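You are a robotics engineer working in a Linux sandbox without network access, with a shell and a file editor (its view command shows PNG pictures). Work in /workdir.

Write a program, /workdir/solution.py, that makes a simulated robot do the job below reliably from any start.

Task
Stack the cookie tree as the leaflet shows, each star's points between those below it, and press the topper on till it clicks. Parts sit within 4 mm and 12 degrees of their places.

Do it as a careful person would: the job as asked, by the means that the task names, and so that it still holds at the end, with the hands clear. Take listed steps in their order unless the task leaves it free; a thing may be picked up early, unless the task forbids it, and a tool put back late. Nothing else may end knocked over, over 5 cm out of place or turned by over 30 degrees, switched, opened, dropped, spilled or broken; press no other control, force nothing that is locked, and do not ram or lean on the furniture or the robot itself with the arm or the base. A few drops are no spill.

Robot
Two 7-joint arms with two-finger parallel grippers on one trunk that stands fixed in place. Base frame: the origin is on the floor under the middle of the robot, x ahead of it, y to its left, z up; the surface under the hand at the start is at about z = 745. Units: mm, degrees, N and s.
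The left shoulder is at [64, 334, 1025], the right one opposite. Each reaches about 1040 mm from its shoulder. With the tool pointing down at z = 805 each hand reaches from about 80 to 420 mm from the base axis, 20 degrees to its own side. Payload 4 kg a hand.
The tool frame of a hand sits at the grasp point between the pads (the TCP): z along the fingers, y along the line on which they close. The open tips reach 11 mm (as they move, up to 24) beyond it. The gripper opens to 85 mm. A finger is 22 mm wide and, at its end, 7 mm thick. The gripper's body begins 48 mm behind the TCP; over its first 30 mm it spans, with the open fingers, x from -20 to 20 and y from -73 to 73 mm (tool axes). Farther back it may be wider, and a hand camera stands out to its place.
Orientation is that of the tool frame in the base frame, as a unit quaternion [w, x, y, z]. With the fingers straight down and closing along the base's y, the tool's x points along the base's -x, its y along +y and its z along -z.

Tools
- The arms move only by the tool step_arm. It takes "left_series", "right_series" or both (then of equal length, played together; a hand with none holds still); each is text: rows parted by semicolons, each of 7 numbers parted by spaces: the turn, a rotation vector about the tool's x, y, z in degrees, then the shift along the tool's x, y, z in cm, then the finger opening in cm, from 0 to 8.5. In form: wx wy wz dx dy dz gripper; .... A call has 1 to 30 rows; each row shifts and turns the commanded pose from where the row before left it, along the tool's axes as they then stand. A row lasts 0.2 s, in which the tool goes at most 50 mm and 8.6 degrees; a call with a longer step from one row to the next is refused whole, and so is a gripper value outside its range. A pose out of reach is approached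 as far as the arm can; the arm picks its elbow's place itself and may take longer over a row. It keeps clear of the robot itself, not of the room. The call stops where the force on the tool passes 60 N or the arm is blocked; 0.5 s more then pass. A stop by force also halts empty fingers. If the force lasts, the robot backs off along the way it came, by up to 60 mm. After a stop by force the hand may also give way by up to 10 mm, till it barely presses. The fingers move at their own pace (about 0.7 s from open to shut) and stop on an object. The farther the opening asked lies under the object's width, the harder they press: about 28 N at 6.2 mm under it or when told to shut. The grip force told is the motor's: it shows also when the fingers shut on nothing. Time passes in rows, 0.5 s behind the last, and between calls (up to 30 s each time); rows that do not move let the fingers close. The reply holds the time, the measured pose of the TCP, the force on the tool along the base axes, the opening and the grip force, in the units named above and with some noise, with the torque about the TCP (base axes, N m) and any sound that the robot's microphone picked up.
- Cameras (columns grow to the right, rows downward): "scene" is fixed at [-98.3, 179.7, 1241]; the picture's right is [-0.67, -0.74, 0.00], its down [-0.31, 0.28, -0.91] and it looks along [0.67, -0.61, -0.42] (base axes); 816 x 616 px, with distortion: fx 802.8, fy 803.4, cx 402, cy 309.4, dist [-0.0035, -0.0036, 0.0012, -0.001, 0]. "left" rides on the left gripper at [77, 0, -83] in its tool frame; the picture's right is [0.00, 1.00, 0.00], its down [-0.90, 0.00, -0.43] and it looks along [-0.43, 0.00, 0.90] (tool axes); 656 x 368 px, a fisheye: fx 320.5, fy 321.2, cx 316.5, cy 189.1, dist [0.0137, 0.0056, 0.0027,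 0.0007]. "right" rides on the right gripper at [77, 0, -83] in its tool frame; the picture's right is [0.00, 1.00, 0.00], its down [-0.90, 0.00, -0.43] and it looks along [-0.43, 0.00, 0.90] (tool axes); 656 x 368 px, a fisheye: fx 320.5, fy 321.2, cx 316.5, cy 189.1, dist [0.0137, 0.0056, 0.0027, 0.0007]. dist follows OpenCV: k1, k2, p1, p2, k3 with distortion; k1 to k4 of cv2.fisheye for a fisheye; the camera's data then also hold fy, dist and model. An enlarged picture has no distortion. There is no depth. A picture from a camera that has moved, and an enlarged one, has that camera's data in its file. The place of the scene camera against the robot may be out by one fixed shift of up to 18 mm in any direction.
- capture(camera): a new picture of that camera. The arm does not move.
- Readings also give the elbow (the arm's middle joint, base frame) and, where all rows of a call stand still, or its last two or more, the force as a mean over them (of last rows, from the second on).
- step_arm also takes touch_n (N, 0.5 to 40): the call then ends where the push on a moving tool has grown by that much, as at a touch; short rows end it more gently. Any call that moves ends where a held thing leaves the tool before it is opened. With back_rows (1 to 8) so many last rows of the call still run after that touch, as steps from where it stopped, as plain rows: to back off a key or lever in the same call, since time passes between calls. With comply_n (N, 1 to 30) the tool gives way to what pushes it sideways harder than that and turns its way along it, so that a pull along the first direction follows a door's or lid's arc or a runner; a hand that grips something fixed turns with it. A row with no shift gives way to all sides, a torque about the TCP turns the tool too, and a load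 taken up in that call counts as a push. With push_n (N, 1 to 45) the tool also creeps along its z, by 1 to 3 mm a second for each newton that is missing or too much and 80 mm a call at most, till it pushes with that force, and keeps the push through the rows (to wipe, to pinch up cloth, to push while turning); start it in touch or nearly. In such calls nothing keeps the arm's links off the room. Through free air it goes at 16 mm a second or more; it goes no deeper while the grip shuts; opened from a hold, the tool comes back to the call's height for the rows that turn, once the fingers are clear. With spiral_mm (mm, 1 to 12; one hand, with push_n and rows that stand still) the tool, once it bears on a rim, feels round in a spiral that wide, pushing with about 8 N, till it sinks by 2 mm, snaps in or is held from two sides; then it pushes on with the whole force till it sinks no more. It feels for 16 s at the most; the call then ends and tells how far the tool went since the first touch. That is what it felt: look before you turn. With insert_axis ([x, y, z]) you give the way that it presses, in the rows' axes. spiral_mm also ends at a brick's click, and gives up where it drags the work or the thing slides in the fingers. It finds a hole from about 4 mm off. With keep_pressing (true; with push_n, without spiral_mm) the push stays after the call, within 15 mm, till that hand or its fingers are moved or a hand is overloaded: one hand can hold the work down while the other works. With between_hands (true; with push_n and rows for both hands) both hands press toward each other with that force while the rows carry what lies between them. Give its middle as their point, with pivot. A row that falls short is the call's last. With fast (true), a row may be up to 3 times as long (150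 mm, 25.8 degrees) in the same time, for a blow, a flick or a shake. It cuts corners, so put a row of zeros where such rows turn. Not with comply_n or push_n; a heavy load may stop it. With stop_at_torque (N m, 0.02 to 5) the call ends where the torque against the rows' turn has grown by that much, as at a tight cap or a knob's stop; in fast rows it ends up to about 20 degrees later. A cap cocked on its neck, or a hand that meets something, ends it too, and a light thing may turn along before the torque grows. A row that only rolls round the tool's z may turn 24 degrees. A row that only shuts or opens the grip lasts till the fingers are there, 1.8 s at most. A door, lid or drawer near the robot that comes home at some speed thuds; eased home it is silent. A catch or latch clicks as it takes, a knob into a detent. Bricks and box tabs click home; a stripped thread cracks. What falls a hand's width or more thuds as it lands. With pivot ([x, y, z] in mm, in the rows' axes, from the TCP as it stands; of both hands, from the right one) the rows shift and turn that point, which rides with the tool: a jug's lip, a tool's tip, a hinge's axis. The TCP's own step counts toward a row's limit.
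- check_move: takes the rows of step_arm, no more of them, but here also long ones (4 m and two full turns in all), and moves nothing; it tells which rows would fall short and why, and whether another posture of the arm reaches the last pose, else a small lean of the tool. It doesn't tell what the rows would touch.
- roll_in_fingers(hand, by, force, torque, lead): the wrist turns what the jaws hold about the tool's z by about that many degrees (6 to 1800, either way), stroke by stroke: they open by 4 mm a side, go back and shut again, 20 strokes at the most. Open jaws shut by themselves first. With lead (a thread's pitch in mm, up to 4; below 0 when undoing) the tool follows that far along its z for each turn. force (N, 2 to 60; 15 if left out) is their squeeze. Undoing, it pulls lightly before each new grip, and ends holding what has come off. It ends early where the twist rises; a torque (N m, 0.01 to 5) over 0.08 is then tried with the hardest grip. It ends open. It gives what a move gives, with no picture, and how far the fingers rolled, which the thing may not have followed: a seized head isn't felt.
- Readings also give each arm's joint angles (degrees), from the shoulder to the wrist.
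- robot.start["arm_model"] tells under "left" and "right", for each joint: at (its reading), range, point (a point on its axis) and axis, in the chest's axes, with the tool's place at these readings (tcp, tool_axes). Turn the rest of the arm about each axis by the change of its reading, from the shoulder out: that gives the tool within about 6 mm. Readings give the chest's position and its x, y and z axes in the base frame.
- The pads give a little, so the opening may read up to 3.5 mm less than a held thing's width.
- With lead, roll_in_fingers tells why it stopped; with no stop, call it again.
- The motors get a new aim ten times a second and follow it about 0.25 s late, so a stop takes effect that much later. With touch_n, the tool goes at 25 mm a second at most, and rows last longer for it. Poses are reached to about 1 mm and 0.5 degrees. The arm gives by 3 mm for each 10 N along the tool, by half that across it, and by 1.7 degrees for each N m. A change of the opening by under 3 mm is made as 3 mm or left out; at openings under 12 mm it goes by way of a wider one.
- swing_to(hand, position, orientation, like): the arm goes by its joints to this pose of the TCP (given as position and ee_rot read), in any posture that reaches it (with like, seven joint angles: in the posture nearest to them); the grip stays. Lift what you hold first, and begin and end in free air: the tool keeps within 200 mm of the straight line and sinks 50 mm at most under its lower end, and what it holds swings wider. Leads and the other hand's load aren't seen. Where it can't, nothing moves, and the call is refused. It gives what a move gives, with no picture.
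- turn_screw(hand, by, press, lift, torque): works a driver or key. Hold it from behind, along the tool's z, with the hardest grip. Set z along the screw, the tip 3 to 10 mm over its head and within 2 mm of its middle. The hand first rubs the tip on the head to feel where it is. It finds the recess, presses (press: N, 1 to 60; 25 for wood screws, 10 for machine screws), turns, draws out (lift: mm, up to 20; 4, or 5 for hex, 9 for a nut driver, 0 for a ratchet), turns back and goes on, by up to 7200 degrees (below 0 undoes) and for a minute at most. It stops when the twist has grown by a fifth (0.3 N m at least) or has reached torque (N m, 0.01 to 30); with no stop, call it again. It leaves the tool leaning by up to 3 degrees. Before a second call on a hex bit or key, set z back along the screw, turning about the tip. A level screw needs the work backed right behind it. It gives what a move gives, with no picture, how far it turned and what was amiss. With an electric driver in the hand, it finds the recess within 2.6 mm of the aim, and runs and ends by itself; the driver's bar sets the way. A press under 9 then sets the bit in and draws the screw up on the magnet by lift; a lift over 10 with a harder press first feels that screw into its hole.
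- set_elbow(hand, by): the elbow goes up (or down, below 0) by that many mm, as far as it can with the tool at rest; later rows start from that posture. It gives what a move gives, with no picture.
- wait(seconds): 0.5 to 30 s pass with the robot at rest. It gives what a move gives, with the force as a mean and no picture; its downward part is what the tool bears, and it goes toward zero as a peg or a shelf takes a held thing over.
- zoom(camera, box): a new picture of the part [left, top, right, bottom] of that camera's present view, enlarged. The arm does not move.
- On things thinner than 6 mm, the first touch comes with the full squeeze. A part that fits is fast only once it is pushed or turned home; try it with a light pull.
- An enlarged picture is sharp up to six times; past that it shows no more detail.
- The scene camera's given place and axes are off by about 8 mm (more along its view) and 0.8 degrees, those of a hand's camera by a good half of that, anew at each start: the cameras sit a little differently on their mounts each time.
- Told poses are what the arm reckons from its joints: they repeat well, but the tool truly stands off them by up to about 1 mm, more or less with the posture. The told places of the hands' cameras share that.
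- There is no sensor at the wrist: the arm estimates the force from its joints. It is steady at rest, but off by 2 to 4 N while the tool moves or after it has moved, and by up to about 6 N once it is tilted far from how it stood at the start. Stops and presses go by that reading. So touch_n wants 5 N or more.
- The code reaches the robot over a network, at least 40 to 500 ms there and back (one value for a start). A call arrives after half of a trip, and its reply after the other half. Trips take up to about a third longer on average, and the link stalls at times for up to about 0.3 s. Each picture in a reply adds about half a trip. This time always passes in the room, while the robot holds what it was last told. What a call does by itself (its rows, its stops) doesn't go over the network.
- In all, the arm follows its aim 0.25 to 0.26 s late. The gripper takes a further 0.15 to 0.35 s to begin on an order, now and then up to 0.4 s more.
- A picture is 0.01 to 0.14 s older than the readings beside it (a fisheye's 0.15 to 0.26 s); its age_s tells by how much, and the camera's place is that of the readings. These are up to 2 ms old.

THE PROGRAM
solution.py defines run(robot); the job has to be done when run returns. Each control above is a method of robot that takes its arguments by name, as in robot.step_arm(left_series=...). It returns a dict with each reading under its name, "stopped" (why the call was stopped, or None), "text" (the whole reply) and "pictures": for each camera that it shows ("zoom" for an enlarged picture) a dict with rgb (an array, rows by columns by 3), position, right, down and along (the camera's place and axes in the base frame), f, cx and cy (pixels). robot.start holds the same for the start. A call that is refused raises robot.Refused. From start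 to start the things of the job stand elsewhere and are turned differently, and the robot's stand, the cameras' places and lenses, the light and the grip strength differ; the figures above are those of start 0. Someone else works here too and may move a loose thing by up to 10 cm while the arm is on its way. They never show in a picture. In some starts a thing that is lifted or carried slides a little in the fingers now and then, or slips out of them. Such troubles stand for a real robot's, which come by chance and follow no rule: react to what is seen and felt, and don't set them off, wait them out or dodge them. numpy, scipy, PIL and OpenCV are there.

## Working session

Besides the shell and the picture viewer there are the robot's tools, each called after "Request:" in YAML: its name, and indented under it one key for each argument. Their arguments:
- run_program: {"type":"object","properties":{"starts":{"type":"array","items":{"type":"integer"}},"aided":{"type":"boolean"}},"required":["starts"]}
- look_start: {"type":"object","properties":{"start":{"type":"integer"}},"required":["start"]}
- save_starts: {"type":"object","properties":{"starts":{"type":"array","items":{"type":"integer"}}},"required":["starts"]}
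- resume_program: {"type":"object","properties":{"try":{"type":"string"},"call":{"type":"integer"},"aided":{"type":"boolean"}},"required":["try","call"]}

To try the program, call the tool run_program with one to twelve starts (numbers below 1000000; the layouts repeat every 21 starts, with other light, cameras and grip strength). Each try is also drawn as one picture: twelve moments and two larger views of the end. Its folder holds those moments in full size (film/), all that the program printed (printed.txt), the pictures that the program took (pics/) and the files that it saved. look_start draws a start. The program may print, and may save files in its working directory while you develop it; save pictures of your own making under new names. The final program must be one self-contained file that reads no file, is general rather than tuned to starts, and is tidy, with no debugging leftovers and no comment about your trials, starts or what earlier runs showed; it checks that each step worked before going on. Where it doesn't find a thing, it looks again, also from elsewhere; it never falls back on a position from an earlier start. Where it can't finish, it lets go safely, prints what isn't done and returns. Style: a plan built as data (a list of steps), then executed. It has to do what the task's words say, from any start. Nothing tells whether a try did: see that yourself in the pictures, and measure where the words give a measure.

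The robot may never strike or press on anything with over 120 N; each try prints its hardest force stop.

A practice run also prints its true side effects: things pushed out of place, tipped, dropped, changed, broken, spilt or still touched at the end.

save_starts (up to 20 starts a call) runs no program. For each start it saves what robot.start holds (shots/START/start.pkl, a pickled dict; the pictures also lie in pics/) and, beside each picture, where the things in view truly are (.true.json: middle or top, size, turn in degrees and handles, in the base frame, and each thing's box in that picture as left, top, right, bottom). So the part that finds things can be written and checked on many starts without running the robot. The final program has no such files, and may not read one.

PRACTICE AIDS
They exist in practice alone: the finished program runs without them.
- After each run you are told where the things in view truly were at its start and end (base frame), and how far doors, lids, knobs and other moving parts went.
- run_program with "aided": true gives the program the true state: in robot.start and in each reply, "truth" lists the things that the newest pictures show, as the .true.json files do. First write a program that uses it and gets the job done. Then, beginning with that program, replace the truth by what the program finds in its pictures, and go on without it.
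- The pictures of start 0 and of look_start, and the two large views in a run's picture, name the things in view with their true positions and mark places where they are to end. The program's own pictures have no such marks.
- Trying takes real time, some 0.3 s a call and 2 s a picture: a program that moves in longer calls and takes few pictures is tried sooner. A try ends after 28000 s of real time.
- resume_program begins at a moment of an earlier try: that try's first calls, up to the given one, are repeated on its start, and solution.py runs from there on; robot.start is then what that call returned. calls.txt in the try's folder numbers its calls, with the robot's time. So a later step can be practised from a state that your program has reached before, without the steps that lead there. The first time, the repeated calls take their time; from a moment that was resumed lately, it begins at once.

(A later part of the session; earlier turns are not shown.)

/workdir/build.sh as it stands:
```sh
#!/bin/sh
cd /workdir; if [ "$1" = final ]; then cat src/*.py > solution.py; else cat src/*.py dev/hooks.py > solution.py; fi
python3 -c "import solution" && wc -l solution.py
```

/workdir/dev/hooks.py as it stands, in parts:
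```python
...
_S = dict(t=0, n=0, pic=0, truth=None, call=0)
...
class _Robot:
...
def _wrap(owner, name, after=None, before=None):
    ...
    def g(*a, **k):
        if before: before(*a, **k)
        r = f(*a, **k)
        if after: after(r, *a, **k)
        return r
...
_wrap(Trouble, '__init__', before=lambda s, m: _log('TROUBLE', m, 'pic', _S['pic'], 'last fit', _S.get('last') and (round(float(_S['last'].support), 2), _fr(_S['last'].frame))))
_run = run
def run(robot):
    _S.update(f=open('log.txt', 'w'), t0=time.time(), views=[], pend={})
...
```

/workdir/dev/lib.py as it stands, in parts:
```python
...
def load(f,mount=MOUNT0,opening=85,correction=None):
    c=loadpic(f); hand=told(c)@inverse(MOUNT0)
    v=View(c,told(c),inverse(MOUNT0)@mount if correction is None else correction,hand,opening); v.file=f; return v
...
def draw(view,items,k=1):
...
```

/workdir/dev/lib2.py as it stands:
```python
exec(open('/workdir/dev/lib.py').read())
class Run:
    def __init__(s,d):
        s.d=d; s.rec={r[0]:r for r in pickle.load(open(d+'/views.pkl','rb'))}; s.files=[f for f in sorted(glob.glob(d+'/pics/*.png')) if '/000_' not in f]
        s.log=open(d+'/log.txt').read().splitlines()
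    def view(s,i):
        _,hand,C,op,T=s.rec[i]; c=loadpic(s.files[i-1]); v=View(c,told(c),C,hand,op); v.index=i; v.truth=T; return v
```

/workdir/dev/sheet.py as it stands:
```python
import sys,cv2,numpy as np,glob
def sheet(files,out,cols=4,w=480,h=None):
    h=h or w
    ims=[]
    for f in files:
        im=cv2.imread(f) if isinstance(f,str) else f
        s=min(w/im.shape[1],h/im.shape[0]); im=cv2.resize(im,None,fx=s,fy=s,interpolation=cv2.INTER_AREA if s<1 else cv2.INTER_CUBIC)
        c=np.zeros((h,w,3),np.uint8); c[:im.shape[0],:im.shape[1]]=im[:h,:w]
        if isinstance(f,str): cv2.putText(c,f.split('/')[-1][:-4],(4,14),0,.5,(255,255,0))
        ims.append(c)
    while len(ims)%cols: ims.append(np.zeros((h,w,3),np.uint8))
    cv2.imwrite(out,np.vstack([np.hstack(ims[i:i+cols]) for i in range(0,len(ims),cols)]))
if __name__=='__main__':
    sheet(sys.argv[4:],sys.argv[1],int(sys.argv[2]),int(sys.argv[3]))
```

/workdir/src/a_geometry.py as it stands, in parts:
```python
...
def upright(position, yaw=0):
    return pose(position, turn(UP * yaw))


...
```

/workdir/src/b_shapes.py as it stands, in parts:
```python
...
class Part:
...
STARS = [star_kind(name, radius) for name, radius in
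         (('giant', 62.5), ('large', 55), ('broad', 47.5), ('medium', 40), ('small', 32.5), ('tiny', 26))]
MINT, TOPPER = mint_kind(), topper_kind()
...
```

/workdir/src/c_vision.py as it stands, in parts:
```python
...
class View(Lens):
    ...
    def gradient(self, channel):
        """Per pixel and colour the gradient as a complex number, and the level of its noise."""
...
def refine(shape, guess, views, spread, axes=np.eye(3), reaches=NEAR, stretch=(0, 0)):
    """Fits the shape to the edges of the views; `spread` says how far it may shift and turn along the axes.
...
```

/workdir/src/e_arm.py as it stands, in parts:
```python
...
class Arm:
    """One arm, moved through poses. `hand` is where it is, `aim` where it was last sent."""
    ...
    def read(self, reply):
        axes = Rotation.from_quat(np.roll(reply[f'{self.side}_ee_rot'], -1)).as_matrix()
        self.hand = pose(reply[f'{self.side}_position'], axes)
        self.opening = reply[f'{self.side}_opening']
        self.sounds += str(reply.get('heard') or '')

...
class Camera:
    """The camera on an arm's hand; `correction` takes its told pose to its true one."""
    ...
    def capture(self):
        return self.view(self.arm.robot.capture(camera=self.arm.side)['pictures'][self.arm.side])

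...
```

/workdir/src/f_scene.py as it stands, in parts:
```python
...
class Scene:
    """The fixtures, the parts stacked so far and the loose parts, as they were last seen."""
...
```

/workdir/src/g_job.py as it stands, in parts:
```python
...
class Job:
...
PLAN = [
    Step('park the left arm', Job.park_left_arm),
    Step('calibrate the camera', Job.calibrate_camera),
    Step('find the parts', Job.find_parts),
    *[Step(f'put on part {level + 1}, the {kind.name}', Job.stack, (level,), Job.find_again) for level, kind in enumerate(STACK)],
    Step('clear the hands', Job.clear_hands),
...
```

```bash
cd /workdir && python3 - <<'E'
s=open('dev/hooks.py').read()
s=s.replace("_run = run\n",'''KINDS = STARS + [MINT, TOPPER]
def _save(j, step, t):
    sc = j.scene; P = lambda L: [(KINDS.index(p.kind), p.frame) for p in L]
    pickle.dump(dict(what=step.what, tip=sc.tip, leaflet=sc.leaflet, boards=sc.boards, risers=sc.risers, loose=P(sc.loose), tree=P(sc.tree), corr=j.camera.correction, tm=j.camera.told_mount, count=j.camera.count, aim=j.arm.aim, grip=j.arm.grip, surveys=j.surveys), open(f"state{_S['call']:03d}.pkl", 'wb'))
def _load(robot, f):
    d = pickle.load(open(f, 'rb')); j = Job.__new__(Job); st = pickle.load(open('/workdir/shots/0/start.pkl', 'rb'))
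    j.left = j.arm = Arm(robot, 'right'); j.camera = Camera.__new__(Camera); j.scene = sc = Scene(); j.hold = j.overview = None; j.clicked = False; j.surveys = d['surveys']
    c = j.camera; c.arm, c.correction, c.told_mount, c.count = j.arm, d['corr'], d['tm'], d['count']; c.picture = robot.capture(camera='right')['pictures']['right']; _S['pic'] += 1
    j.arm.aim, j.arm.grip = d['aim'], d['grip']; P = lambda L: [Part(KINDS[k], f) for k, f in L]
    sc.tip, sc.leaflet, sc.boards, sc.risers, sc.loose, sc.tree = d['tip'], d['leaflet'], d['boards'], d['risers'], P(d['loose']), P(d['tree'])
    return j, [s.what for s in PLAN].index(d['what'])
_wrap(None, 'carry_out', before=_save)
_run = run
''')
s=s.replace("st = pickle.load(open('/workdir/shots/0/start.pkl', 'rb'))","")
s=s.replace("j = Job.__new__(Job); \n","j = Job.__new__(Job)\n")
open('dev/hooks.py','w').write(s)
E
./build.sh; cat > dev/log.sh <<'E'
#!/bin/sh
# usage: log.sh rundir pattern
grep -v '   \. ' $1/log.txt | grep -E "${2:-.}" | sed -E 's/  +/ /g; s/\[ /[/g; s/ \]/]/g' | cut -c1-${3:-200}
E
chmod +x dev/log.sh
```

```text
1514 solution.py
```

Request:
run_program:
  starts: [42,51]
  aided: true

```text
start 42: the program ran to its end; ended at 1379 s after 775 calls; force stops 0; side effects: none; picture: runs/016_start42/film.png
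truly, at the start (base frame, mm): marble cookie stand middle [621.0, -436.0, 832.0], turned 2.0 degrees; giant star cookie middle [572.0, -190.0, 766.0], turned -90.0 degrees; ring mint middle [514.0, -390.0, 751.0], turned 92.0 degrees; large star cookie middle [572.0, -680.0, 766.0], turned -77.0 degrees; ring mint middle [448.0, -482.0, 751.0], turned 142.0 degrees; broad star cookie middle [694.0, -245.0, 766.0], turned -64.0 degrees; ring mint middle [472.0, -24.0, 751.0], turned 108.0 degrees; medium star cookie middle [694.0, -625.0, 766.0], turned -51.0 degrees; ring mint middle [554.0, -862.0, 751.0], turned -73.0 degrees; small star cookie middle [687.0, -130.0, 766.0], turned -38.0 degrees; ring mint middle [379.0, -664.0, 751.0], turned 99.0 degrees; tiny star cookie middle [687.0, -740.0, 766.0], turned -25.0 degrees; ring mint middle [798.0, -780.0, 751.0], turned -16.0 degrees; gold sugar topper middle [532.0, -790.0, 781.0], turned -90.0 degrees; pale cooling board middle [627.0, -195.0, 753.0], turned -90.0 degrees
truly, at the end (base frame, mm): marble cookie stand middle [679.0, -421.0, 832.0], turned 2.0 degrees; giant star cookie middle [680.0, -421.0, 772.0], turned 33.0 degrees; ring mint middle [678.0, -421.0, 829.0], turned 47.0 degrees; large star cookie middle [679.0, -421.0, 795.0], turned -57.0 degrees; ring mint middle [679.0, -421.0, 852.0], turned 131.0 degrees; broad star cookie middle [679.0, -421.0, 818.0], turned -27.0 degrees; ring mint middle [680.0, -420.0, 784.0], turned 13.0 degrees; medium star cookie middle [679.0, -420.0, 841.0], turned -57.0 degrees; ring mint middle [679.0, -421.0, 875.0], turned -36.0 degrees; small star cookie middle [679.0, -421.0, 864.0], turned -27.0 degrees; ring mint middle [679.0, -421.0, 807.0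], turned 120.0 degrees; tiny star cookie middle [551.0, -391.0, 750.0], turned 44.0 degrees; ring mint middle [798.0, -780.0, 751.0], turned -16.0 degrees; gold sugar topper middle [532.0, -790.0, 781.0], turned -90.0 degrees; dark cooling board middle [627.0, -675.0, 753.0], turned -90.0 degrees
put on part 2, the mint: the mint cannot go on the dowel as it is held
put on part 2, the mint: the arm fell short
put on part 2, the mint: the mint cannot go on the dowel as it is held
put on part 11, the tiny star: the dowel is not where it was
put on part 11, the tiny star: the dowel is not where it was
put on part 11, the tiny star: the dowel is not where it was
put on part 11, the tiny star: no tiny star was found that the hand can take
put on part 11, the tiny star: the dowel is not where it was
put on part 11, the tiny star: the dowel is not where it was
Not done: put on part 11, the tiny star; put on part 12, the mint; put on part 13, the topper

start 51: the program ran to its end; ended at 645 s after 348 calls; force stops 0; side effects: none; picture: runs/016_start51/film.png
truly, at the start (base frame, mm): marble cookie stand middle [563.0, -485.0, 832.0], turned -89.0 degrees; giant star cookie middle [478.0, -217.0, 766.0], turned -72.0 degrees; ring mint middle [390.0, -566.0, 751.0], turned 1.0 degrees; large star cookie middle [572.0, -730.0, 766.0], turned -77.0 degrees; ring mint middle [418.0, -494.0, 751.0], turned -171.0 degrees; broad star cookie middle [611.0, -232.0, 766.0], turned -46.0 degrees; ring mint middle [456.0, -80.0, 758.0], turned -95.0 degrees; medium star cookie middle [694.0, -675.0, 766.0], turned -51.0 degrees; ring mint middle [718.0, -583.0, 757.0], turned -22.0 degrees; small star cookie middle [569.0, -125.0, 766.0], turned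 -20.0 degrees; ring mint middle [701.0, -453.0, 751.0], turned -160.0 degrees; tiny star cookie middle [687.0, -790.0, 766.0], turned -25.0 degrees; ring mint middle [555.0, -936.0, 751.0], turned -84.0 degrees; gold sugar topper middle [532.0, -840.0, 781.0], turned -90.0 degrees; pale cooling board middle [532.0, -205.0, 753.0], turned -72.0 degrees; dark cooling board middle [627.0, -725.0, 753.0], turned -90.0 degrees
truly, at the end (base frame, mm): marble cookie stand middle [563.0, -485.0, 832.0], turned -89.0 degrees; giant star cookie middle [562.0, -486.0, 772.0], turned -89.0 degrees; ring mint middle [390.0, -566.0, 751.0], turned 1.0 degrees; large star cookie middle [399.0, -663.0, 750.0], turned -54.0 degrees; ring mint middle [418.0, -494.0, 751.0], turned -171.0 degrees; broad star cookie middle [611.0, -232.0, 766.0], turned -46.0 degrees; ring mint middle [456.0, -80.0, 758.0], turned -95.0 degrees; medium star cookie middle [694.0, -675.0, 766.0], turned -51.0 degrees; ring mint middle [563.0, -486.0, 784.0], turned -56.0 degrees; small star cookie middle [569.0, -125.0, 766.0], turned -20.0 degrees; ring mint middle [701.0, -453.0, 751.0], turned -160.0 degrees; tiny star cookie middle [687.0, -790.0, 766.0], turned -25.0 degrees; ring mint middle [555.0, -936.0, 751.0], turned -84.0 degrees; gold sugar topper middle [532.0, -840.0, 781.0], turned -90.0 degrees; pale cooling board middle [532.0, -205.0, 753.0], turned -72.0 degrees
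put on part 3, the large star: the large star cannot go on the dowel as it is held
put on part 3, the large star: the large star is not where it was
put on part 3, the large star: no large star was found that the hand can take
put on part 3, the large star: no large star was found that the hand can take
put on part 3, the large star: the large star is not where it was
put on part 3, the large star: no large star was found that the hand can take
Not done: put on part 3, the large star; put on part 4, the mint; put on part 5, the broad star; put on part 6, the mint; put on part 7, the medium star; put on part 8, the mint; put on part 9, the small star; put on part 10, the mint; put on part 11, the tiny star; put on part 12, the mint; put on part 13, the topper
```

```bash
cd /workdir; dev/log.sh runs/016_start42 'TROUBLE|=====|dowel|SEATED|SET|check_move|stand' 170 | head -75
```

```text
[0.0 c0] ===== park the left arm (real 0)
[4.0 c1] ===== calibrate the camera (real 5)
[23.2 c13] stand 0.47 [619.4 -436.3 919.3] y0.0 l0.0
[57.0 c28] stand 0.53 [620.5 -436.3 919.] y0.0 l0.0
[57.0 c28] ===== find the parts (real 108)
[216.5 c112] stand 0.60 [678.8 -421.5 919.] y0.0 l0.0
[250.8 c126] ===== put on part 1, the giant star (real 469)
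[250.8 c127] check_move right hand would fall short: row 5, 6 (row 5: joint 6 at its end (1 is at the shoulder); short by 44.0 mm and 22.0 degrees; another posture of the
[250.8 c128] check_move right hand would fall short: row 3, 4 (row 3: joint 6 at its end (1 is at the shoulder); short by 12.0 mm and 8.0 degrees; another posture of the 
[286.9 c146] dowel 0.83 z920.2 [679.3 -419.7 919.6] hand [654.2 -469.3 1000.8] y62.8 l160.0 | marble co [679.0, -421.0, 832.0] y2.0 t0
[308.9 c162] SEATED giant star 71 0.74 [0.9 0.4 -0.2] dyaw 0.1 | giant sta [680.0, -421.0, 772.0] y33.0 t0
[308.9 c162] ===== put on part 2, the mint (real 595)
[330.8 c174] TROUBLE the mint cannot go on the dowel as it is held pic 75 last fit (0.74, '[472. -21.5 769.9] y-241.0 l4.3')
[335.2 c175] SET DOWN
[359.2 c184] TROUBLE the arm fell short pic 75 last fit (0.74, '[472. -21.5 769.9] y-241.0 l4.3')
[394.7 c203] stand 0.55 [678.7 -420.5 918.8] y-0.0 l0.0
[426.8 c219] TROUBLE the mint cannot go on the dowel as it is held pic 89 last fit (0.74, '[438.9 -75. 771.] y-240.3 l4.4')
[431.3 c220] SET DOWN
[480.8 c244] stand 0.52 [678.4 -421. 918.9] y0.0 l0.0
[522.6 c265] dowel 0.83 z919.1 [680.2 -419. 919.1] hand [672.9 -423.9 1006.5] y32.6 l141.9 | marble co [679.0, -421.0, 832.0] y2.0 t0
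[543.2 c281] SEATED mint 112 0.77 [0.6 0.5 0.3] dyaw -0.3 | ring mint [680.0, -420.0, 784.0] y13.0 t0
[543.2 c281] ===== put on part 3, the large star (real 1079)
[570.2 c298] dowel 0.83 z920.0 [679.3 -419.9 919.5] hand [639.6 -445.2 1003.] y32.7 l160.6 | marble co [679.0, -421.0, 832.0] y2.0 t0
[589.5 c312] SEATED large star 124 0.72 [0.3 -0. -0.1] dyaw -0.0 | large sta [679.0, -421.0, 795.0] y-57.0 t0
[589.5 c312] ===== put on part 4, the mint (real 1178)
[619.3 c329] dowel 0.81 z920.7 [679.7 -419.4 919.8] hand [676.2 -426.6 1006.7] y62.5 l142.0 | marble co [679.0, -421.0, 832.0] y2.0 t0
[637.9 c343] SEATED mint 136 0.71 [0. -0.3 -0.2] dyaw -0.2 | ring mint [679.0, -421.0, 807.0] y120.0 t0
[637.9 c343] ===== put on part 5, the broad star (real 1302)
[637.9 c344] check_move right hand would fall short: row 3, 4, 5, 6, 7, 8, 9, 10 (row 3: joint 6 at its end (1 is at the shoulder); short by 17.0 mm and 21.0 degrees; ano
[664.0 c361] dowel 0.78 z920.2 [679.2 -419.6 919.6] hand [660.3 -457.4 1004.8] y63.3 l159.9 | marble co [679.0, -421.0, 832.0] y2.0 t0
[682.0 c375] SEATED broad star 148 0.80 [0.2 -0.2 -0.1] dyaw 0.1 | broad sta [679.0, -421.0, 818.0] y-27.0 t0
[682.0 c375] ===== put on part 6, the mint (real 1407)
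[709.2 c392] dowel 0.83 z920.2 [679.8 -419.4 919.6] hand [672.5 -424.1 1007.2] y33.1 l142.0 | marble co [679.0, -421.0, 832.0] y2.0 t0
[727.2 c406] SEATED mint 160 0.78 [-0.4 0.1 0.1] dyaw 0.0 | ring mint [678.0, -421.0, 830.0] y47.0 t0
[727.2 c406] ===== put on part 7, the medium star (real 1523)
[753.8 c423] dowel 0.81 z919.1 [680.3 -419. 919.1] hand [642.6 -443.1 1004.1] y32.0 l138.7 | marble co [679.0, -421.0, 832.0] y2.0 t0
[770.6 c437] SEATED medium star 172 0.77 [0.8 0.4 0.5] dyaw 0.1 | marble co [679.0, -421.0, 832.0] y2.0 t0
[770.6 c437] ===== put on part 8, the mint (real 1635)
[799.7 c454] dowel 0.81 z919.4 [679.5 -419. 919.2] hand [676.3 -427. 1006.4] y63.1 l142.1 | marble co [679.0, -421.0, 832.0] y2.0 t0
[814.4 c466] SEATED mint 183 0.64 [0.9 0.7 0.1] dyaw 1.6 | ring mint [679.0, -421.0, 853.0] y131.0 t0
[814.4 c466] ===== put on part 9, the small star (real 1743)
[842.2 c483] dowel 0.79 z919.9 [679.5 -419.5 919.5] hand [665.4 -447. 1007.] y63.6 l160.2 | marble co [679.0, -421.0, 832.0] y2.0 t0
[856.3 c495] SEATED small star 194 0.81 [-0.2 -0.6 -0.3] dyaw -0.2 | small sta [679.0, -421.0, 864.0] y-27.0 t0
[856.3 c495] ===== put on part 10, the mint (real 1852)
[886.0 c512] dowel 0.81 z919.4 [680. -419.4 919.2] hand [672.5 -424.3 1007.4] y32.6 l141.9 | marble co [679.0, -421.0, 832.0] y2.0 t0
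[900.1 c524] SEATED mint 205 0.68 [1.1 0.9 0.2] dyaw -1.4 | ring mint [679.0, -421.0, 875.0] y-36.0 t0
[900.1 c524] ===== put on part 11, the tiny star (real 1983)
[926.7 c541] TROUBLE the dowel is not where it was pic 211 last fit (0.7, '[679.6 -420. 912.3] y-0.5 l0.1')
[928.0 c542] SET DOWN
[975.3 c566] stand 0.30 [679.2 -420.3 918.9] y0.0 l0.0
[1014.9 c587] TROUBLE the dowel is not where it was pic 227 last fit (0.71, '[679. -419.9 914.] y0.9 l0.1')
[1016.2 c588] SET DOWN
[1065.7 c612] stand 0.30 [678.6 -420.8 919.1] y0.0 l0.0
[1102.2 c633] TROUBLE the dowel is not where it was pic 243 last fit (0.68, '[678.3 -420.2 914.4] y0.5 l0.1')
[1103.5 c634] SET DOWN
[1150.4 c658] stand 0.27 [678.1 -421.8 919.] y0.0 l0.0
[1185.3 c679] TROUBLE no tiny star was found that the hand can take pic 261 last fit (0.12, '[707.6 -398.5 766.7] y13.8 l2.4')
[1220.6 c698] stand 0.32 [678.3 -421.5 919.1] y-0.0 l0.0
[1259.2 c719] TROUBLE the dowel is not where it was pic 277 last fit (0.7, '[678.7 -420. 913.8] y0.6 l0.1')
[1260.5 c720] SET DOWN
[1310.2 c744] stand 0.31 [679.4 -420.5 919.1] y-0.0 l0.0
[1353.1 c765] TROUBLE the dowel is not where it was pic 293 last fit (0.71, '[679. -419.7 913.4] y0.3 l0.1')
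[1353.1 c765] ===== clear the hands (real 2776)
[1354.4 c766] SET DOWN
```

View /workdir/runs/016_start42/film.png

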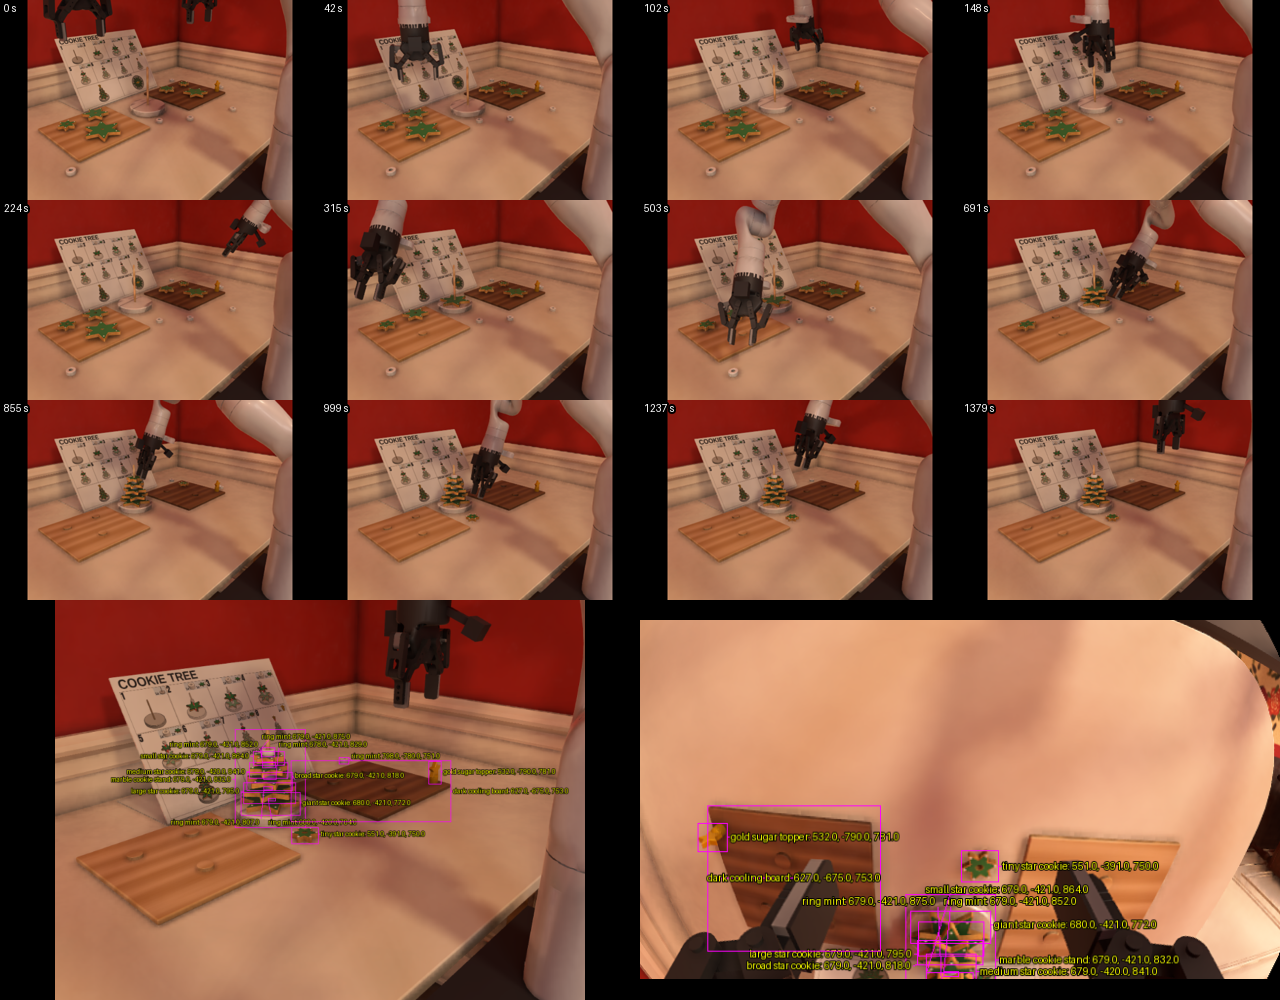

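```bash
cd /workdir && dev/log.sh runs/016_start42 'inspect|locate' 150 | awk '{k=$0} /locate/{if(p!~/locate/)print; p=$0; next} {print; p=$0}' | sed -n 2,42p
```

```text
[65.0 c32] inspect [569.4 -190.9 754.9] ('giant star', '[571.4 -189.4 759.9] y30.1 l0.0') | giant sta [572.0, -190.0, 766.0] y-90.0 t0
[73.2 c36] locate Icing [15, 16] [0.06, 0.81, 0.23, 0.29] [571.7 -678.8 761.9] y43.0 l0.6
[73.2 c36] inspect [571.1 -681.2 754.8] ('large star', '[571.8 -679. 761.7] y43.1 l0.0') | large sta [572.0, -680.0, 766.0] y-77.0 t0
[81.3 c40] locate Icing [17, 18] [0.73, 0.73, 0.21, 0.15] [693.9 -244.7 761.7] y-4.0 l0.4
[81.3 c40] inspect [692.8 -245.2 754.9] ('broad star', '[693.9 -244.7 761.7] y-4.0 l0.0') | broad sta [694.0, -245.0, 766.0] y-64.0 t0
[89.0 c44] locate Icing [19, 20] [0.33, 0.74, 0.74, 0.74] [693.5 -624.2 761.6] y8.9 l0.6
[89.0 c44] inspect [693.2 -624.4 754.8] ('medium star', '[693.5 -624.1 761.8] y9.0 l0.0') | medium st [694.0, -625.0, 766.0] y-51.0 t0
[96.6 c49] locate Icing [21, 22] [0.13, 0.88, 0.89, 0.89] [687.3 -130.1 760.7] y22.0 l0.2
[96.6 c49] inspect [686.4 -131. 754.9] ('small star', '[687.2 -130. 760.8] y22.0 l0.0') | small sta [687.0, -130.0, 766.0] y-38.0 t0
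[103.7 c53] locate Icing [23, 24] [0.16, 0.45, 0.47, 0.44] [687.1 -739.4 761.] y34.6 l2.2
[103.7 c53] inspect [686.3 -740.7 754.8] None None
[108.5 c57] locate Shape [25, 26] [0.2, 0.77, 0.77, 0.52] [532.1 -789.9 754.4] y89.7 l1.1
[108.5 c57] inspect [528.5 -784.2 754.8] ('topper', '[532.2 -789.7 754.5] y89.7 l0.0') | gold suga [532.0, -790.0, 781.0] y-90.0 t0
[116.2 c61] locate Mint [27, 28] [0.68, 0.56, 0.59, 0.56] [378.3 -662.1 754.1] y1.3 l1.1
[116.2 c61] inspect [377.7 -664.2 745.] ('mint', '[378.3 -662.1 754.] y1.6 l0.0') | ring mint [379.0, -664.0, 751.0] y99.0 t0
[123.7 c65] locate Mint [29, 30] [0.65, 0.53, 0.54, 0.49] [554.2 -861.9 750.7] y0.9 l4.3
[123.7 c65] inspect [554.2 -862.6 745.] ('mint', '[554.2 -861.7 750.9] y1.1 l0.0') | ring mint [554.0, -862.0, 751.0] y-73.0 t0
[134.0 c70] locate Mint [31, 32] [0.77, 0.55, 0.57, 0.63] [472.6 -24.8 749.1] y0.7 l1.6
[134.0 c70] inspect [471.9 -23.4 745.] ('mint', '[472.6 -24.8 749.3] y0.7 l0.0') | ring mint [472.0, -24.0, 751.0] y108.0 t0
[141.9 c74] locate Mint [33, 34] [0.7, 0.48, 0.52, 0.57] [448.2 -482. 750.7] y0.1 l5.2
[141.9 c74] inspect [447.4 -481.4 745.] ('mint', '[448.2 -482.1 750.5] y0.0 l0.0') | ring mint [448.0, -482.0, 751.0] y142.0 t0
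[148.4 c78] locate Mint [35, 36] [0.77, 0.59, 0.58, 0.56] [513.8 -390. 749.5] y-0.2 l1.3
[148.4 c78] inspect [515. -388.2 745.] ('mint', '[513.8 -390. 749.7] y0.3 l0.0') | ring mint [514.0, -390.0, 751.0] y92.0 t0
[155.0 c82] locate Mint [37, 38] [0.23, 0.37, 0.35, 0.34] [615.4 -196.9 768.2] y-141.5 l76.7
[155.0 c82] inspect [619.6 -175.5 754.9] None None
[163.8 c86] locate Mint [39, 40] [0.56, 0.52, 0.5, 0.36] [797.9 -780. 751.8] y-0.8 l1.8
[163.8 c86] inspect [798.2 -779.2 745.] None None
[173.9 c91] locate Mint [41, 42] [0.1, 0.25, 0.34, 0.32] [557.9 -232.8 762.5] y22.0 l88.8
[173.9 c91] inspect [558.1 -231.2 754.9] None None
[181.3 c95] locate Mint [43, 44] [0.78, 0.69, 0.61, 0.7] [514. -390. 750.1] y1.1 l1.6
[181.3 c95] inspect [526.6 -404.3 745.] ('mint', '[514. -390. 750.3] y1.2 l0.0') | ring mint [514.0, -390.0, 751.0] y92.0 t0
[188.3 c99] locate Mint [45, 46] [0.13, 0.41, 0.31, 0.3] [588.8 -229.6 773.1] y-23.6 l73.1
[188.3 c99] inspect [608.8 -227.3 754.9] None None
[226.2 c116] locate Icing [53, 54] [0.15, 0.72, 0.71, 0.72] [688.9 -739.2 761.8] y35.0 l0.5
[226.2 c116] inspect [686.8 -740.5 754.8] ('tiny star', '[689. -739.1 761.8] y35.1 l0.0') | tiny star [687.0, -740.0, 766.0] y-25.0 t0
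[241.3 c122] locate Mint [55, 56] [0.24, 0.32, 0.34, 0.33] [615.1 -192.4 766.4] y-127.0 l45.3
[241.3 c122] inspect [620.7 -176.4 754.9] None None
[250.8 c126] locate Mint [57, 58] [0.7, 0.59, 0.47, 0.38] [798.5 -782.5 749.8] y0.5 l1.4
[250.8 c126] inspect [800.1 -781.8 745.] ('mint', '[798.6 -782.7 749.6] y0.4 l0.0') | ring mint [798.0, -780.0, 751.0] y-16.0 t0
[286.9 c146] locate Shape [63, 64] [0.83] [678.9 -420.3 920.2] y0.2 l0.0
[367.2 c190] inspect [679.3 -419.7 778.4] None None
```

```bash
cd /workdir && d=runs/016_start42; python3 dev/sheet.py pics/a.png 4 480 $d/o072.jpg $d/o073.jpg $d/o074.jpg $d/o075.jpg $d/o210.jpg $d/o211.jpg $d/o199.jpg $d/o200.jpg; dev/log.sh $d . 170 | awk '/c16[2-9]|c17[0-4]/'
```

```text
[308.9 c162] SEATED giant star 71 0.74 [0.9 0.4 -0.2] dyaw 0.1 | giant sta [680.0, -421.0, 772.0] y33.0 t0
[308.9 c162] ===== put on part 2, the mint (real 595)
[308.9 c162] grasps mint 940 ('[472.6 -24.8 749.3] y-239.3 l0.0', 'hand', '[476.7 -31.7 770.2] y-239.3 l142.0', 'cost', 0.0)
[320.1 c166] follow_up [72] 0.80 [471.9 -22.6 751.4] y-240.2 l0.0 moved [-0.7 2.2 2.] | ring mint [472.0, -24.0, 751.0] y108.0 t0
[325.6 c169] follow_up [72, 73] 0.75 [471.7 -22.5 751.2] y-241.0 l0.0 moved [-0.1 0.1 -0.2] | ring mint [472.0, -24.0, 751.0] y108.0 t0
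[328.9 c172] gauge 74 0.64 [0.2 0.] [0.6 1.2 0.] vs plan [0.8 0.1 0.8]
[330.8 c174] hold 75 0.74 ch [-17. -0.2 5.7] [-0.3 2.8 0.2] tip [-215. 412.6 -142.9] y-241.0 l2.8 | ring mint [473.0, -24.0, 771.0] y107.0 t0
[330.8 c174] TROUBLE the mint cannot go on the dowel as it is held pic 75 last fit (0.74, '[472. -21.5 769.9] y-241.0 l4.3')
```

View /workdir/pics/a.png

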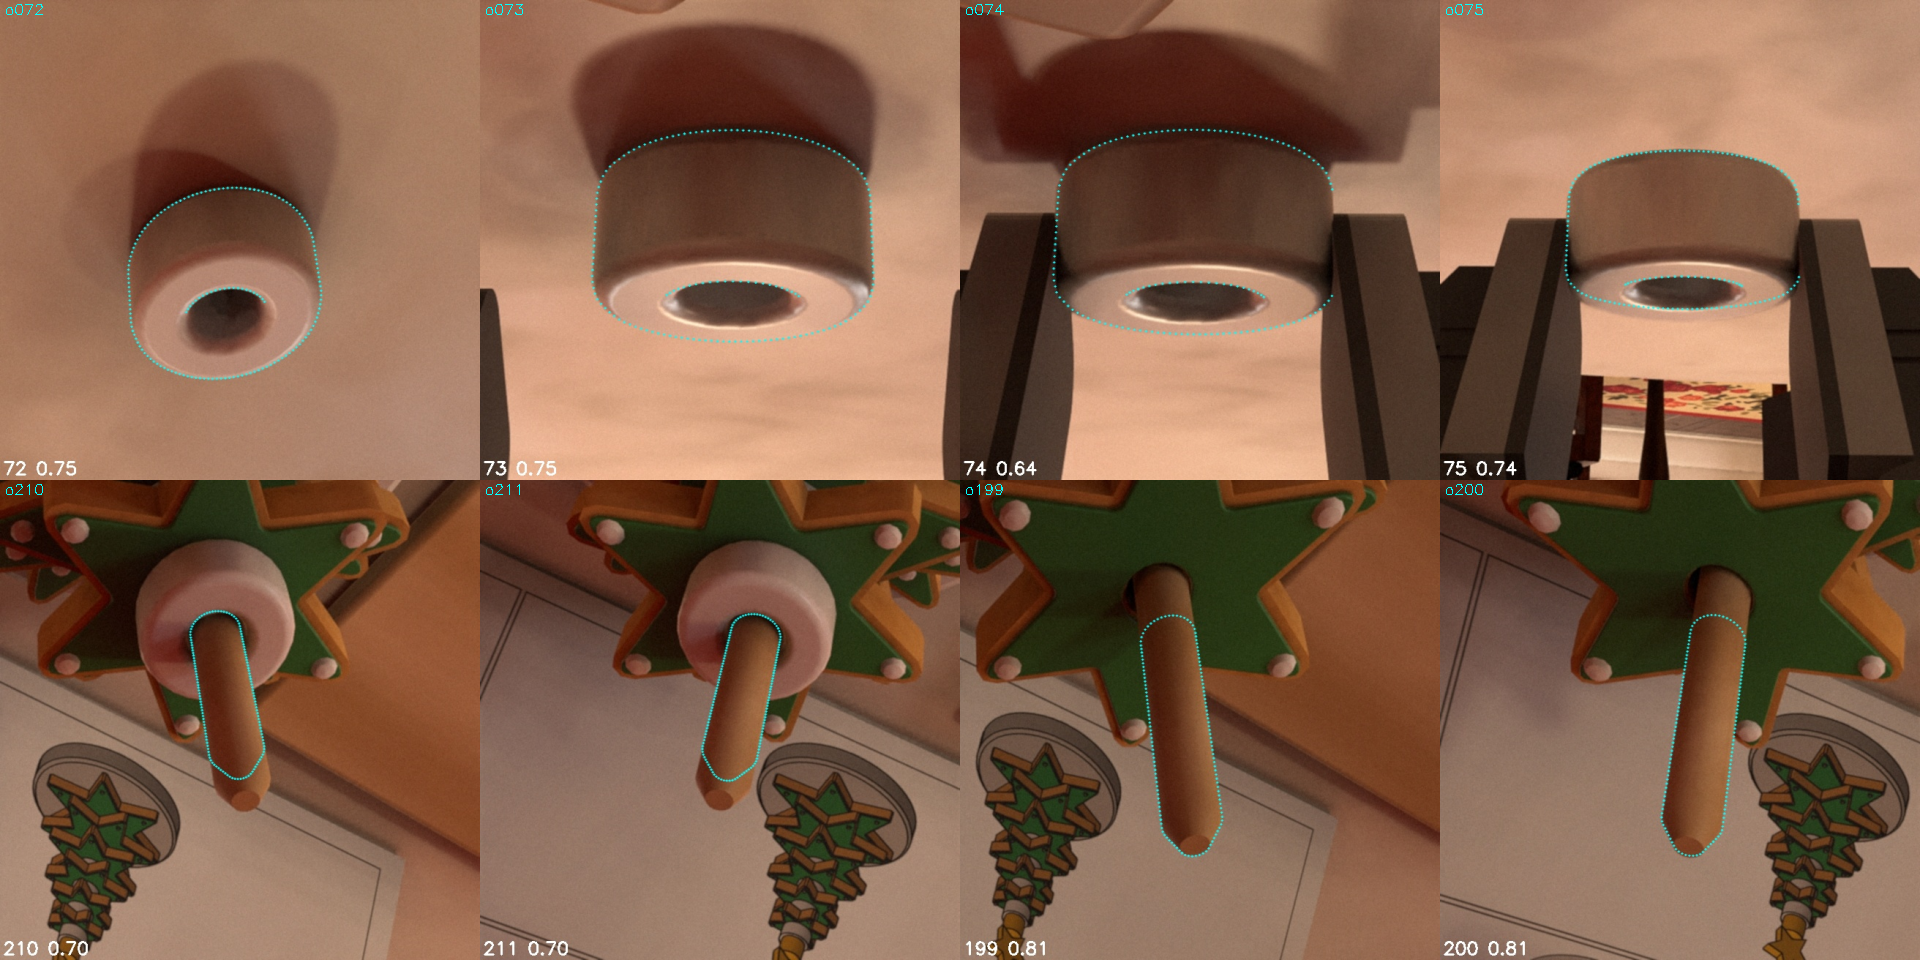

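```bash
cd /workdir && d=runs/016_start42; cat > dev/t22.py <<'E'
exec(open('/workdir/dev/lib2.py').read())
r=Run('runs/016_start42'); ims=[]
for kind,ids,p,yaw in ((STARS[5],(23,24),(687.1,-739.4,761),34.6),(STARS[2],(17,18),(693.9,-244.7,761.7),-4),(MINT,(39,40),(797.9,-780,751.8),0),(MINT,(27,28),(378.3,-662.1,754.1),0)):
    V=[r.view(i) for i in ids]; F=refine(kind.shape,upright(p,yaw),V,[3,3,3,1,1,3]); print(kind.name,round(F.support,2),F.frame[:3,3])
    for v in V:
        f=refine(kind.shape,F.frame,[v],[2,2,.01,.1,.1,2],v.camera[:3,:3]); g=refine(kind.shape,F.frame,[v],[2,2,9,2,2,2],v.camera[:3,:3]); print('   ',round(f.support,2),(f.frame-F.frame)[:3,3]@v.camera[:3,:3],round(g.support,2),(g.frame-F.frame)[:3,3]@v.camera[:3,:3],v.gradient(kind.shape.channel)[1])
        ims.append(draw(v,[(kind.shape,F.frame)]))
sheet(ims,'pics/a.png',4,480)
E
python3 dev/t22.py; dev/log.sh $d calibration; cat $d/pics/03*_zoom.json | head -c 900; echo; dev/log.sh runs/016_start51 'TROUBLE|=====|dowel|SEATED|SET|check_move|hold|follow|gauge|calibration' 230 | head -48 | cut -c1-190 | sed -n '3,6p;27,48p'
```

```text
tiny star 0.58 [ 686.96 -739.29  760.96]
    0.92 [ 0.31  0.89 -0.  ] 0.89 [ 0.39  0.92 -0.75] 0.8027061223983765
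    0.92 [ 0.01 -0.05 -0.  ] 0.9 [-0.06 -0.02 -0.39] 0.7669908404350281
broad star 0.73 [ 693.93 -244.72  761.72]
    0.86 [ 0.09 -0.31  0.  ] 0.93 [ 0.15 -0.34  0.75] 0.6
    0.89 [-0.01  0.16  0.  ] 0.93 [-0.07  0.12  0.42] 0.6
mint 0.56 [ 797.81 -779.92  751.86]
    0.65 [-0.02 -0.08  0.  ] 0.71 [-0.12 -0.07  1.28] 1.2467650175094604
    0.62 [0.   0.42 0.  ] 0.68 [0.13 0.43 1.42] 1.2474126815795898
mint 0.68 [ 378.29 -662.1   754.04]
    0.7 [-0.05 -0.04  0.  ] 0.77 [-0.37 -0.23  3.41] 1.2098627090454102
    0.68 [0.08 0.07 0.  ] 0.8 [ 0.54 -0.18  4.31] 1.2096153497695923
[57.0 c28] calibration (array([2.6, -0.1, 5.]), array([0.1, -0.5, -0.2]))
{"position": [617.1, -223.0, 930.6], "right": [-0.567, -0.8237, 0.0035], "down": [-0.7434, 0.5136, 0.4286], "along": [-0.3548, 0.2403, -0.9035], "f": 578.5, "cx": 325.2, "cy": 427.6, "age_s": 0.231}{"position": [602.1, -144.8, 930.4], "right": [0.8261, -0.5634, 0.0018], "down": [-0.5097, -0.7459, 0.4286], "along": [-0.2402, -0.3551, -0.9034], "f": 578.5, "cx": 327.8, "cy": 427.5, "age_s": 0.243}{"position": [671.4, -103.4, 1035.1], "right": [0.826, -0.5636, 0.0018], "down": [-0.5097, -0.7458, 0.4291], "along": [-0.2404, -0.3553, -0.9033], "f": 1095.7, "cx": 467.1, "cy": 351.3, "age_s": 0.244}
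[58.5 c28] calibration (array([2. , 0.1, -4.5]), array([0.1, 0.3, -0.]))
[58.5 c28] ===== find the parts (real 108)
[167.7 c87] ===== put on part 1, the giant star (real 319)
[182.8 c92] follow_up [41] 0.69 [478.2 -217. 761.4] y47.8 l0.0 moved [1.3 0.2 0.7] | giant sta [478.0, -217.0, 766.0] y-72.0 t0
[268.6 c148] hold 63 0.80 ch [-0. -0. 0.] [0.1 -0.1 -0.] tip [0.3 0. -93.1] y30.0 l0.3 | ring mint [562.0, -486.0, 826.0] y-56.0 t0
[272.1 c150] hold 64 0.68 ch [-0. 0.1 -0.] [0. 0.1 0.] tip [1.3 0.4 -135.1] y30.0 l0.4 | ring mint [563.0, -486.0, 784.0] y-56.0 t0
[275.8 c153] SEATED mint 65 0.76 [0.4 -0.3 0.2] dyaw 0.4 | ring mint [563.0, -486.0, 784.0] y-56.0 t0
[275.8 c153] ===== put on part 3, the large star (real 561)
[284.5 c157] follow_up [66] 0.79 [571.7 -730.7 760.9] y-17.0 l0.0 moved [1.9 -0.4 0.9] | large sta [572.0, -730.0, 766.0] y-77.0 t0
[290.1 c160] follow_up [66, 67] 0.69 [571.3 -730.4 761.4] y-16.7 l0.0 moved [-0.5 0.3 0.5] | large sta [572.0, -730.0, 766.0] y-77.0 t0
[293.8 c163] gauge 68 0.35 [0.1 -2.4] [-0.4 -0.1 0.] vs plan [0.1 0.5 0.7]
[295.8 c165] hold 69 0.26 ch [-3.3 -0.2 3.1] [-0. -1.9 -0.] tip [11.5 -243.4 -140.5] y-16.7 l1.7 | large sta [572.0, -730.0, 786.0] y-77.0 t1
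[303.0 c170] dowel 0.76 z919.0 [562.4 -485.5 919.] hand [518.4 -512.3 1006.6] y30.3 l161.7 | marble co [563.0, -485.0, 832.0] y-89.0 t0
[303.0 c171] hold 72 0.33 ch [-0. 0. 0.3] [0. 0.2 0.] tip [-16.4 30.4 59.5] y0.4 l0.3 | large sta [543.0, -457.0, 986.0] y-60.0 t1
[306.8 c174] hold 73 0.19 ch [0.1 0. -0.] [-0.1 0.1 -0.] tip [-0.5 0.3 10.7] y0.4 l0.2 | large sta [559.0, -487.0, 937.0] y-60.0 t0
[310.3 c177] hold 74 0.66 ch [-3.6 -0. -8.4] [-0.1 -11.3 0.1] tip [1.1 0.9 -3.2] y0.9 l11.2 | large sta [560.0, -487.0, 923.0] y-60.0 t10
[312.5 c179] hold 75 0.65 ch [-0. -0. 0.] [0. -0. -0.] tip [1.2 0.6 49.4] y1.0 l11.1 | large sta [559.0, -487.0, 975.0] y-60.0 t10
[312.5 c179] TROUBLE the large star cannot go on the dowel as it is held pic 75 last fit (0.65, '[563.6 -484.8 968.4] y1.0 l11.1')
[313.9 c180] SET DOWN
[384.4 c212] follow_up [86] 0.68 [401.3 -660.4 740.6] y6.5 l0.0 moved [3.8 2.2 -4.4] | large sta [399.0, -663.0, 750.0] y-54.0 t0
[389.9 c215] TROUBLE the large star is not where it was pic 87 last fit (0.45, '[398.8 -662.6 744.5] y5.9 l0.2')
[447.0 c246] TROUBLE no large star was found that the hand can take pic 101 last fit (0.38, '[646.4 -240.7 774.7] y-236.0 l69.2')
[503.8 c277] TROUBLE no large star was found that the hand can take pic 115 last fit (0.37, '[646.6 -240.5 774.8] y-235.8 l68.4')
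[556.8 c303] follow_up [126] 0.69 [401.3 -660.5 740.7] y6.5 l0.0 moved [3.5 2.1 -3.9] | large sta [399.0, -663.0, 750.0] y-54.0 t0
[562.4 c306] TROUBLE the large star is not where it was pic 127 last fit (0.45, '[399.1 -662.8 744.3] y5.6 l0.8')
[631.0 c344] TROUBLE no large star was found that the hand can take pic 145 last fit (0.18, '[644.4 -307.7 733.7] y-251.1 l84.7')
```

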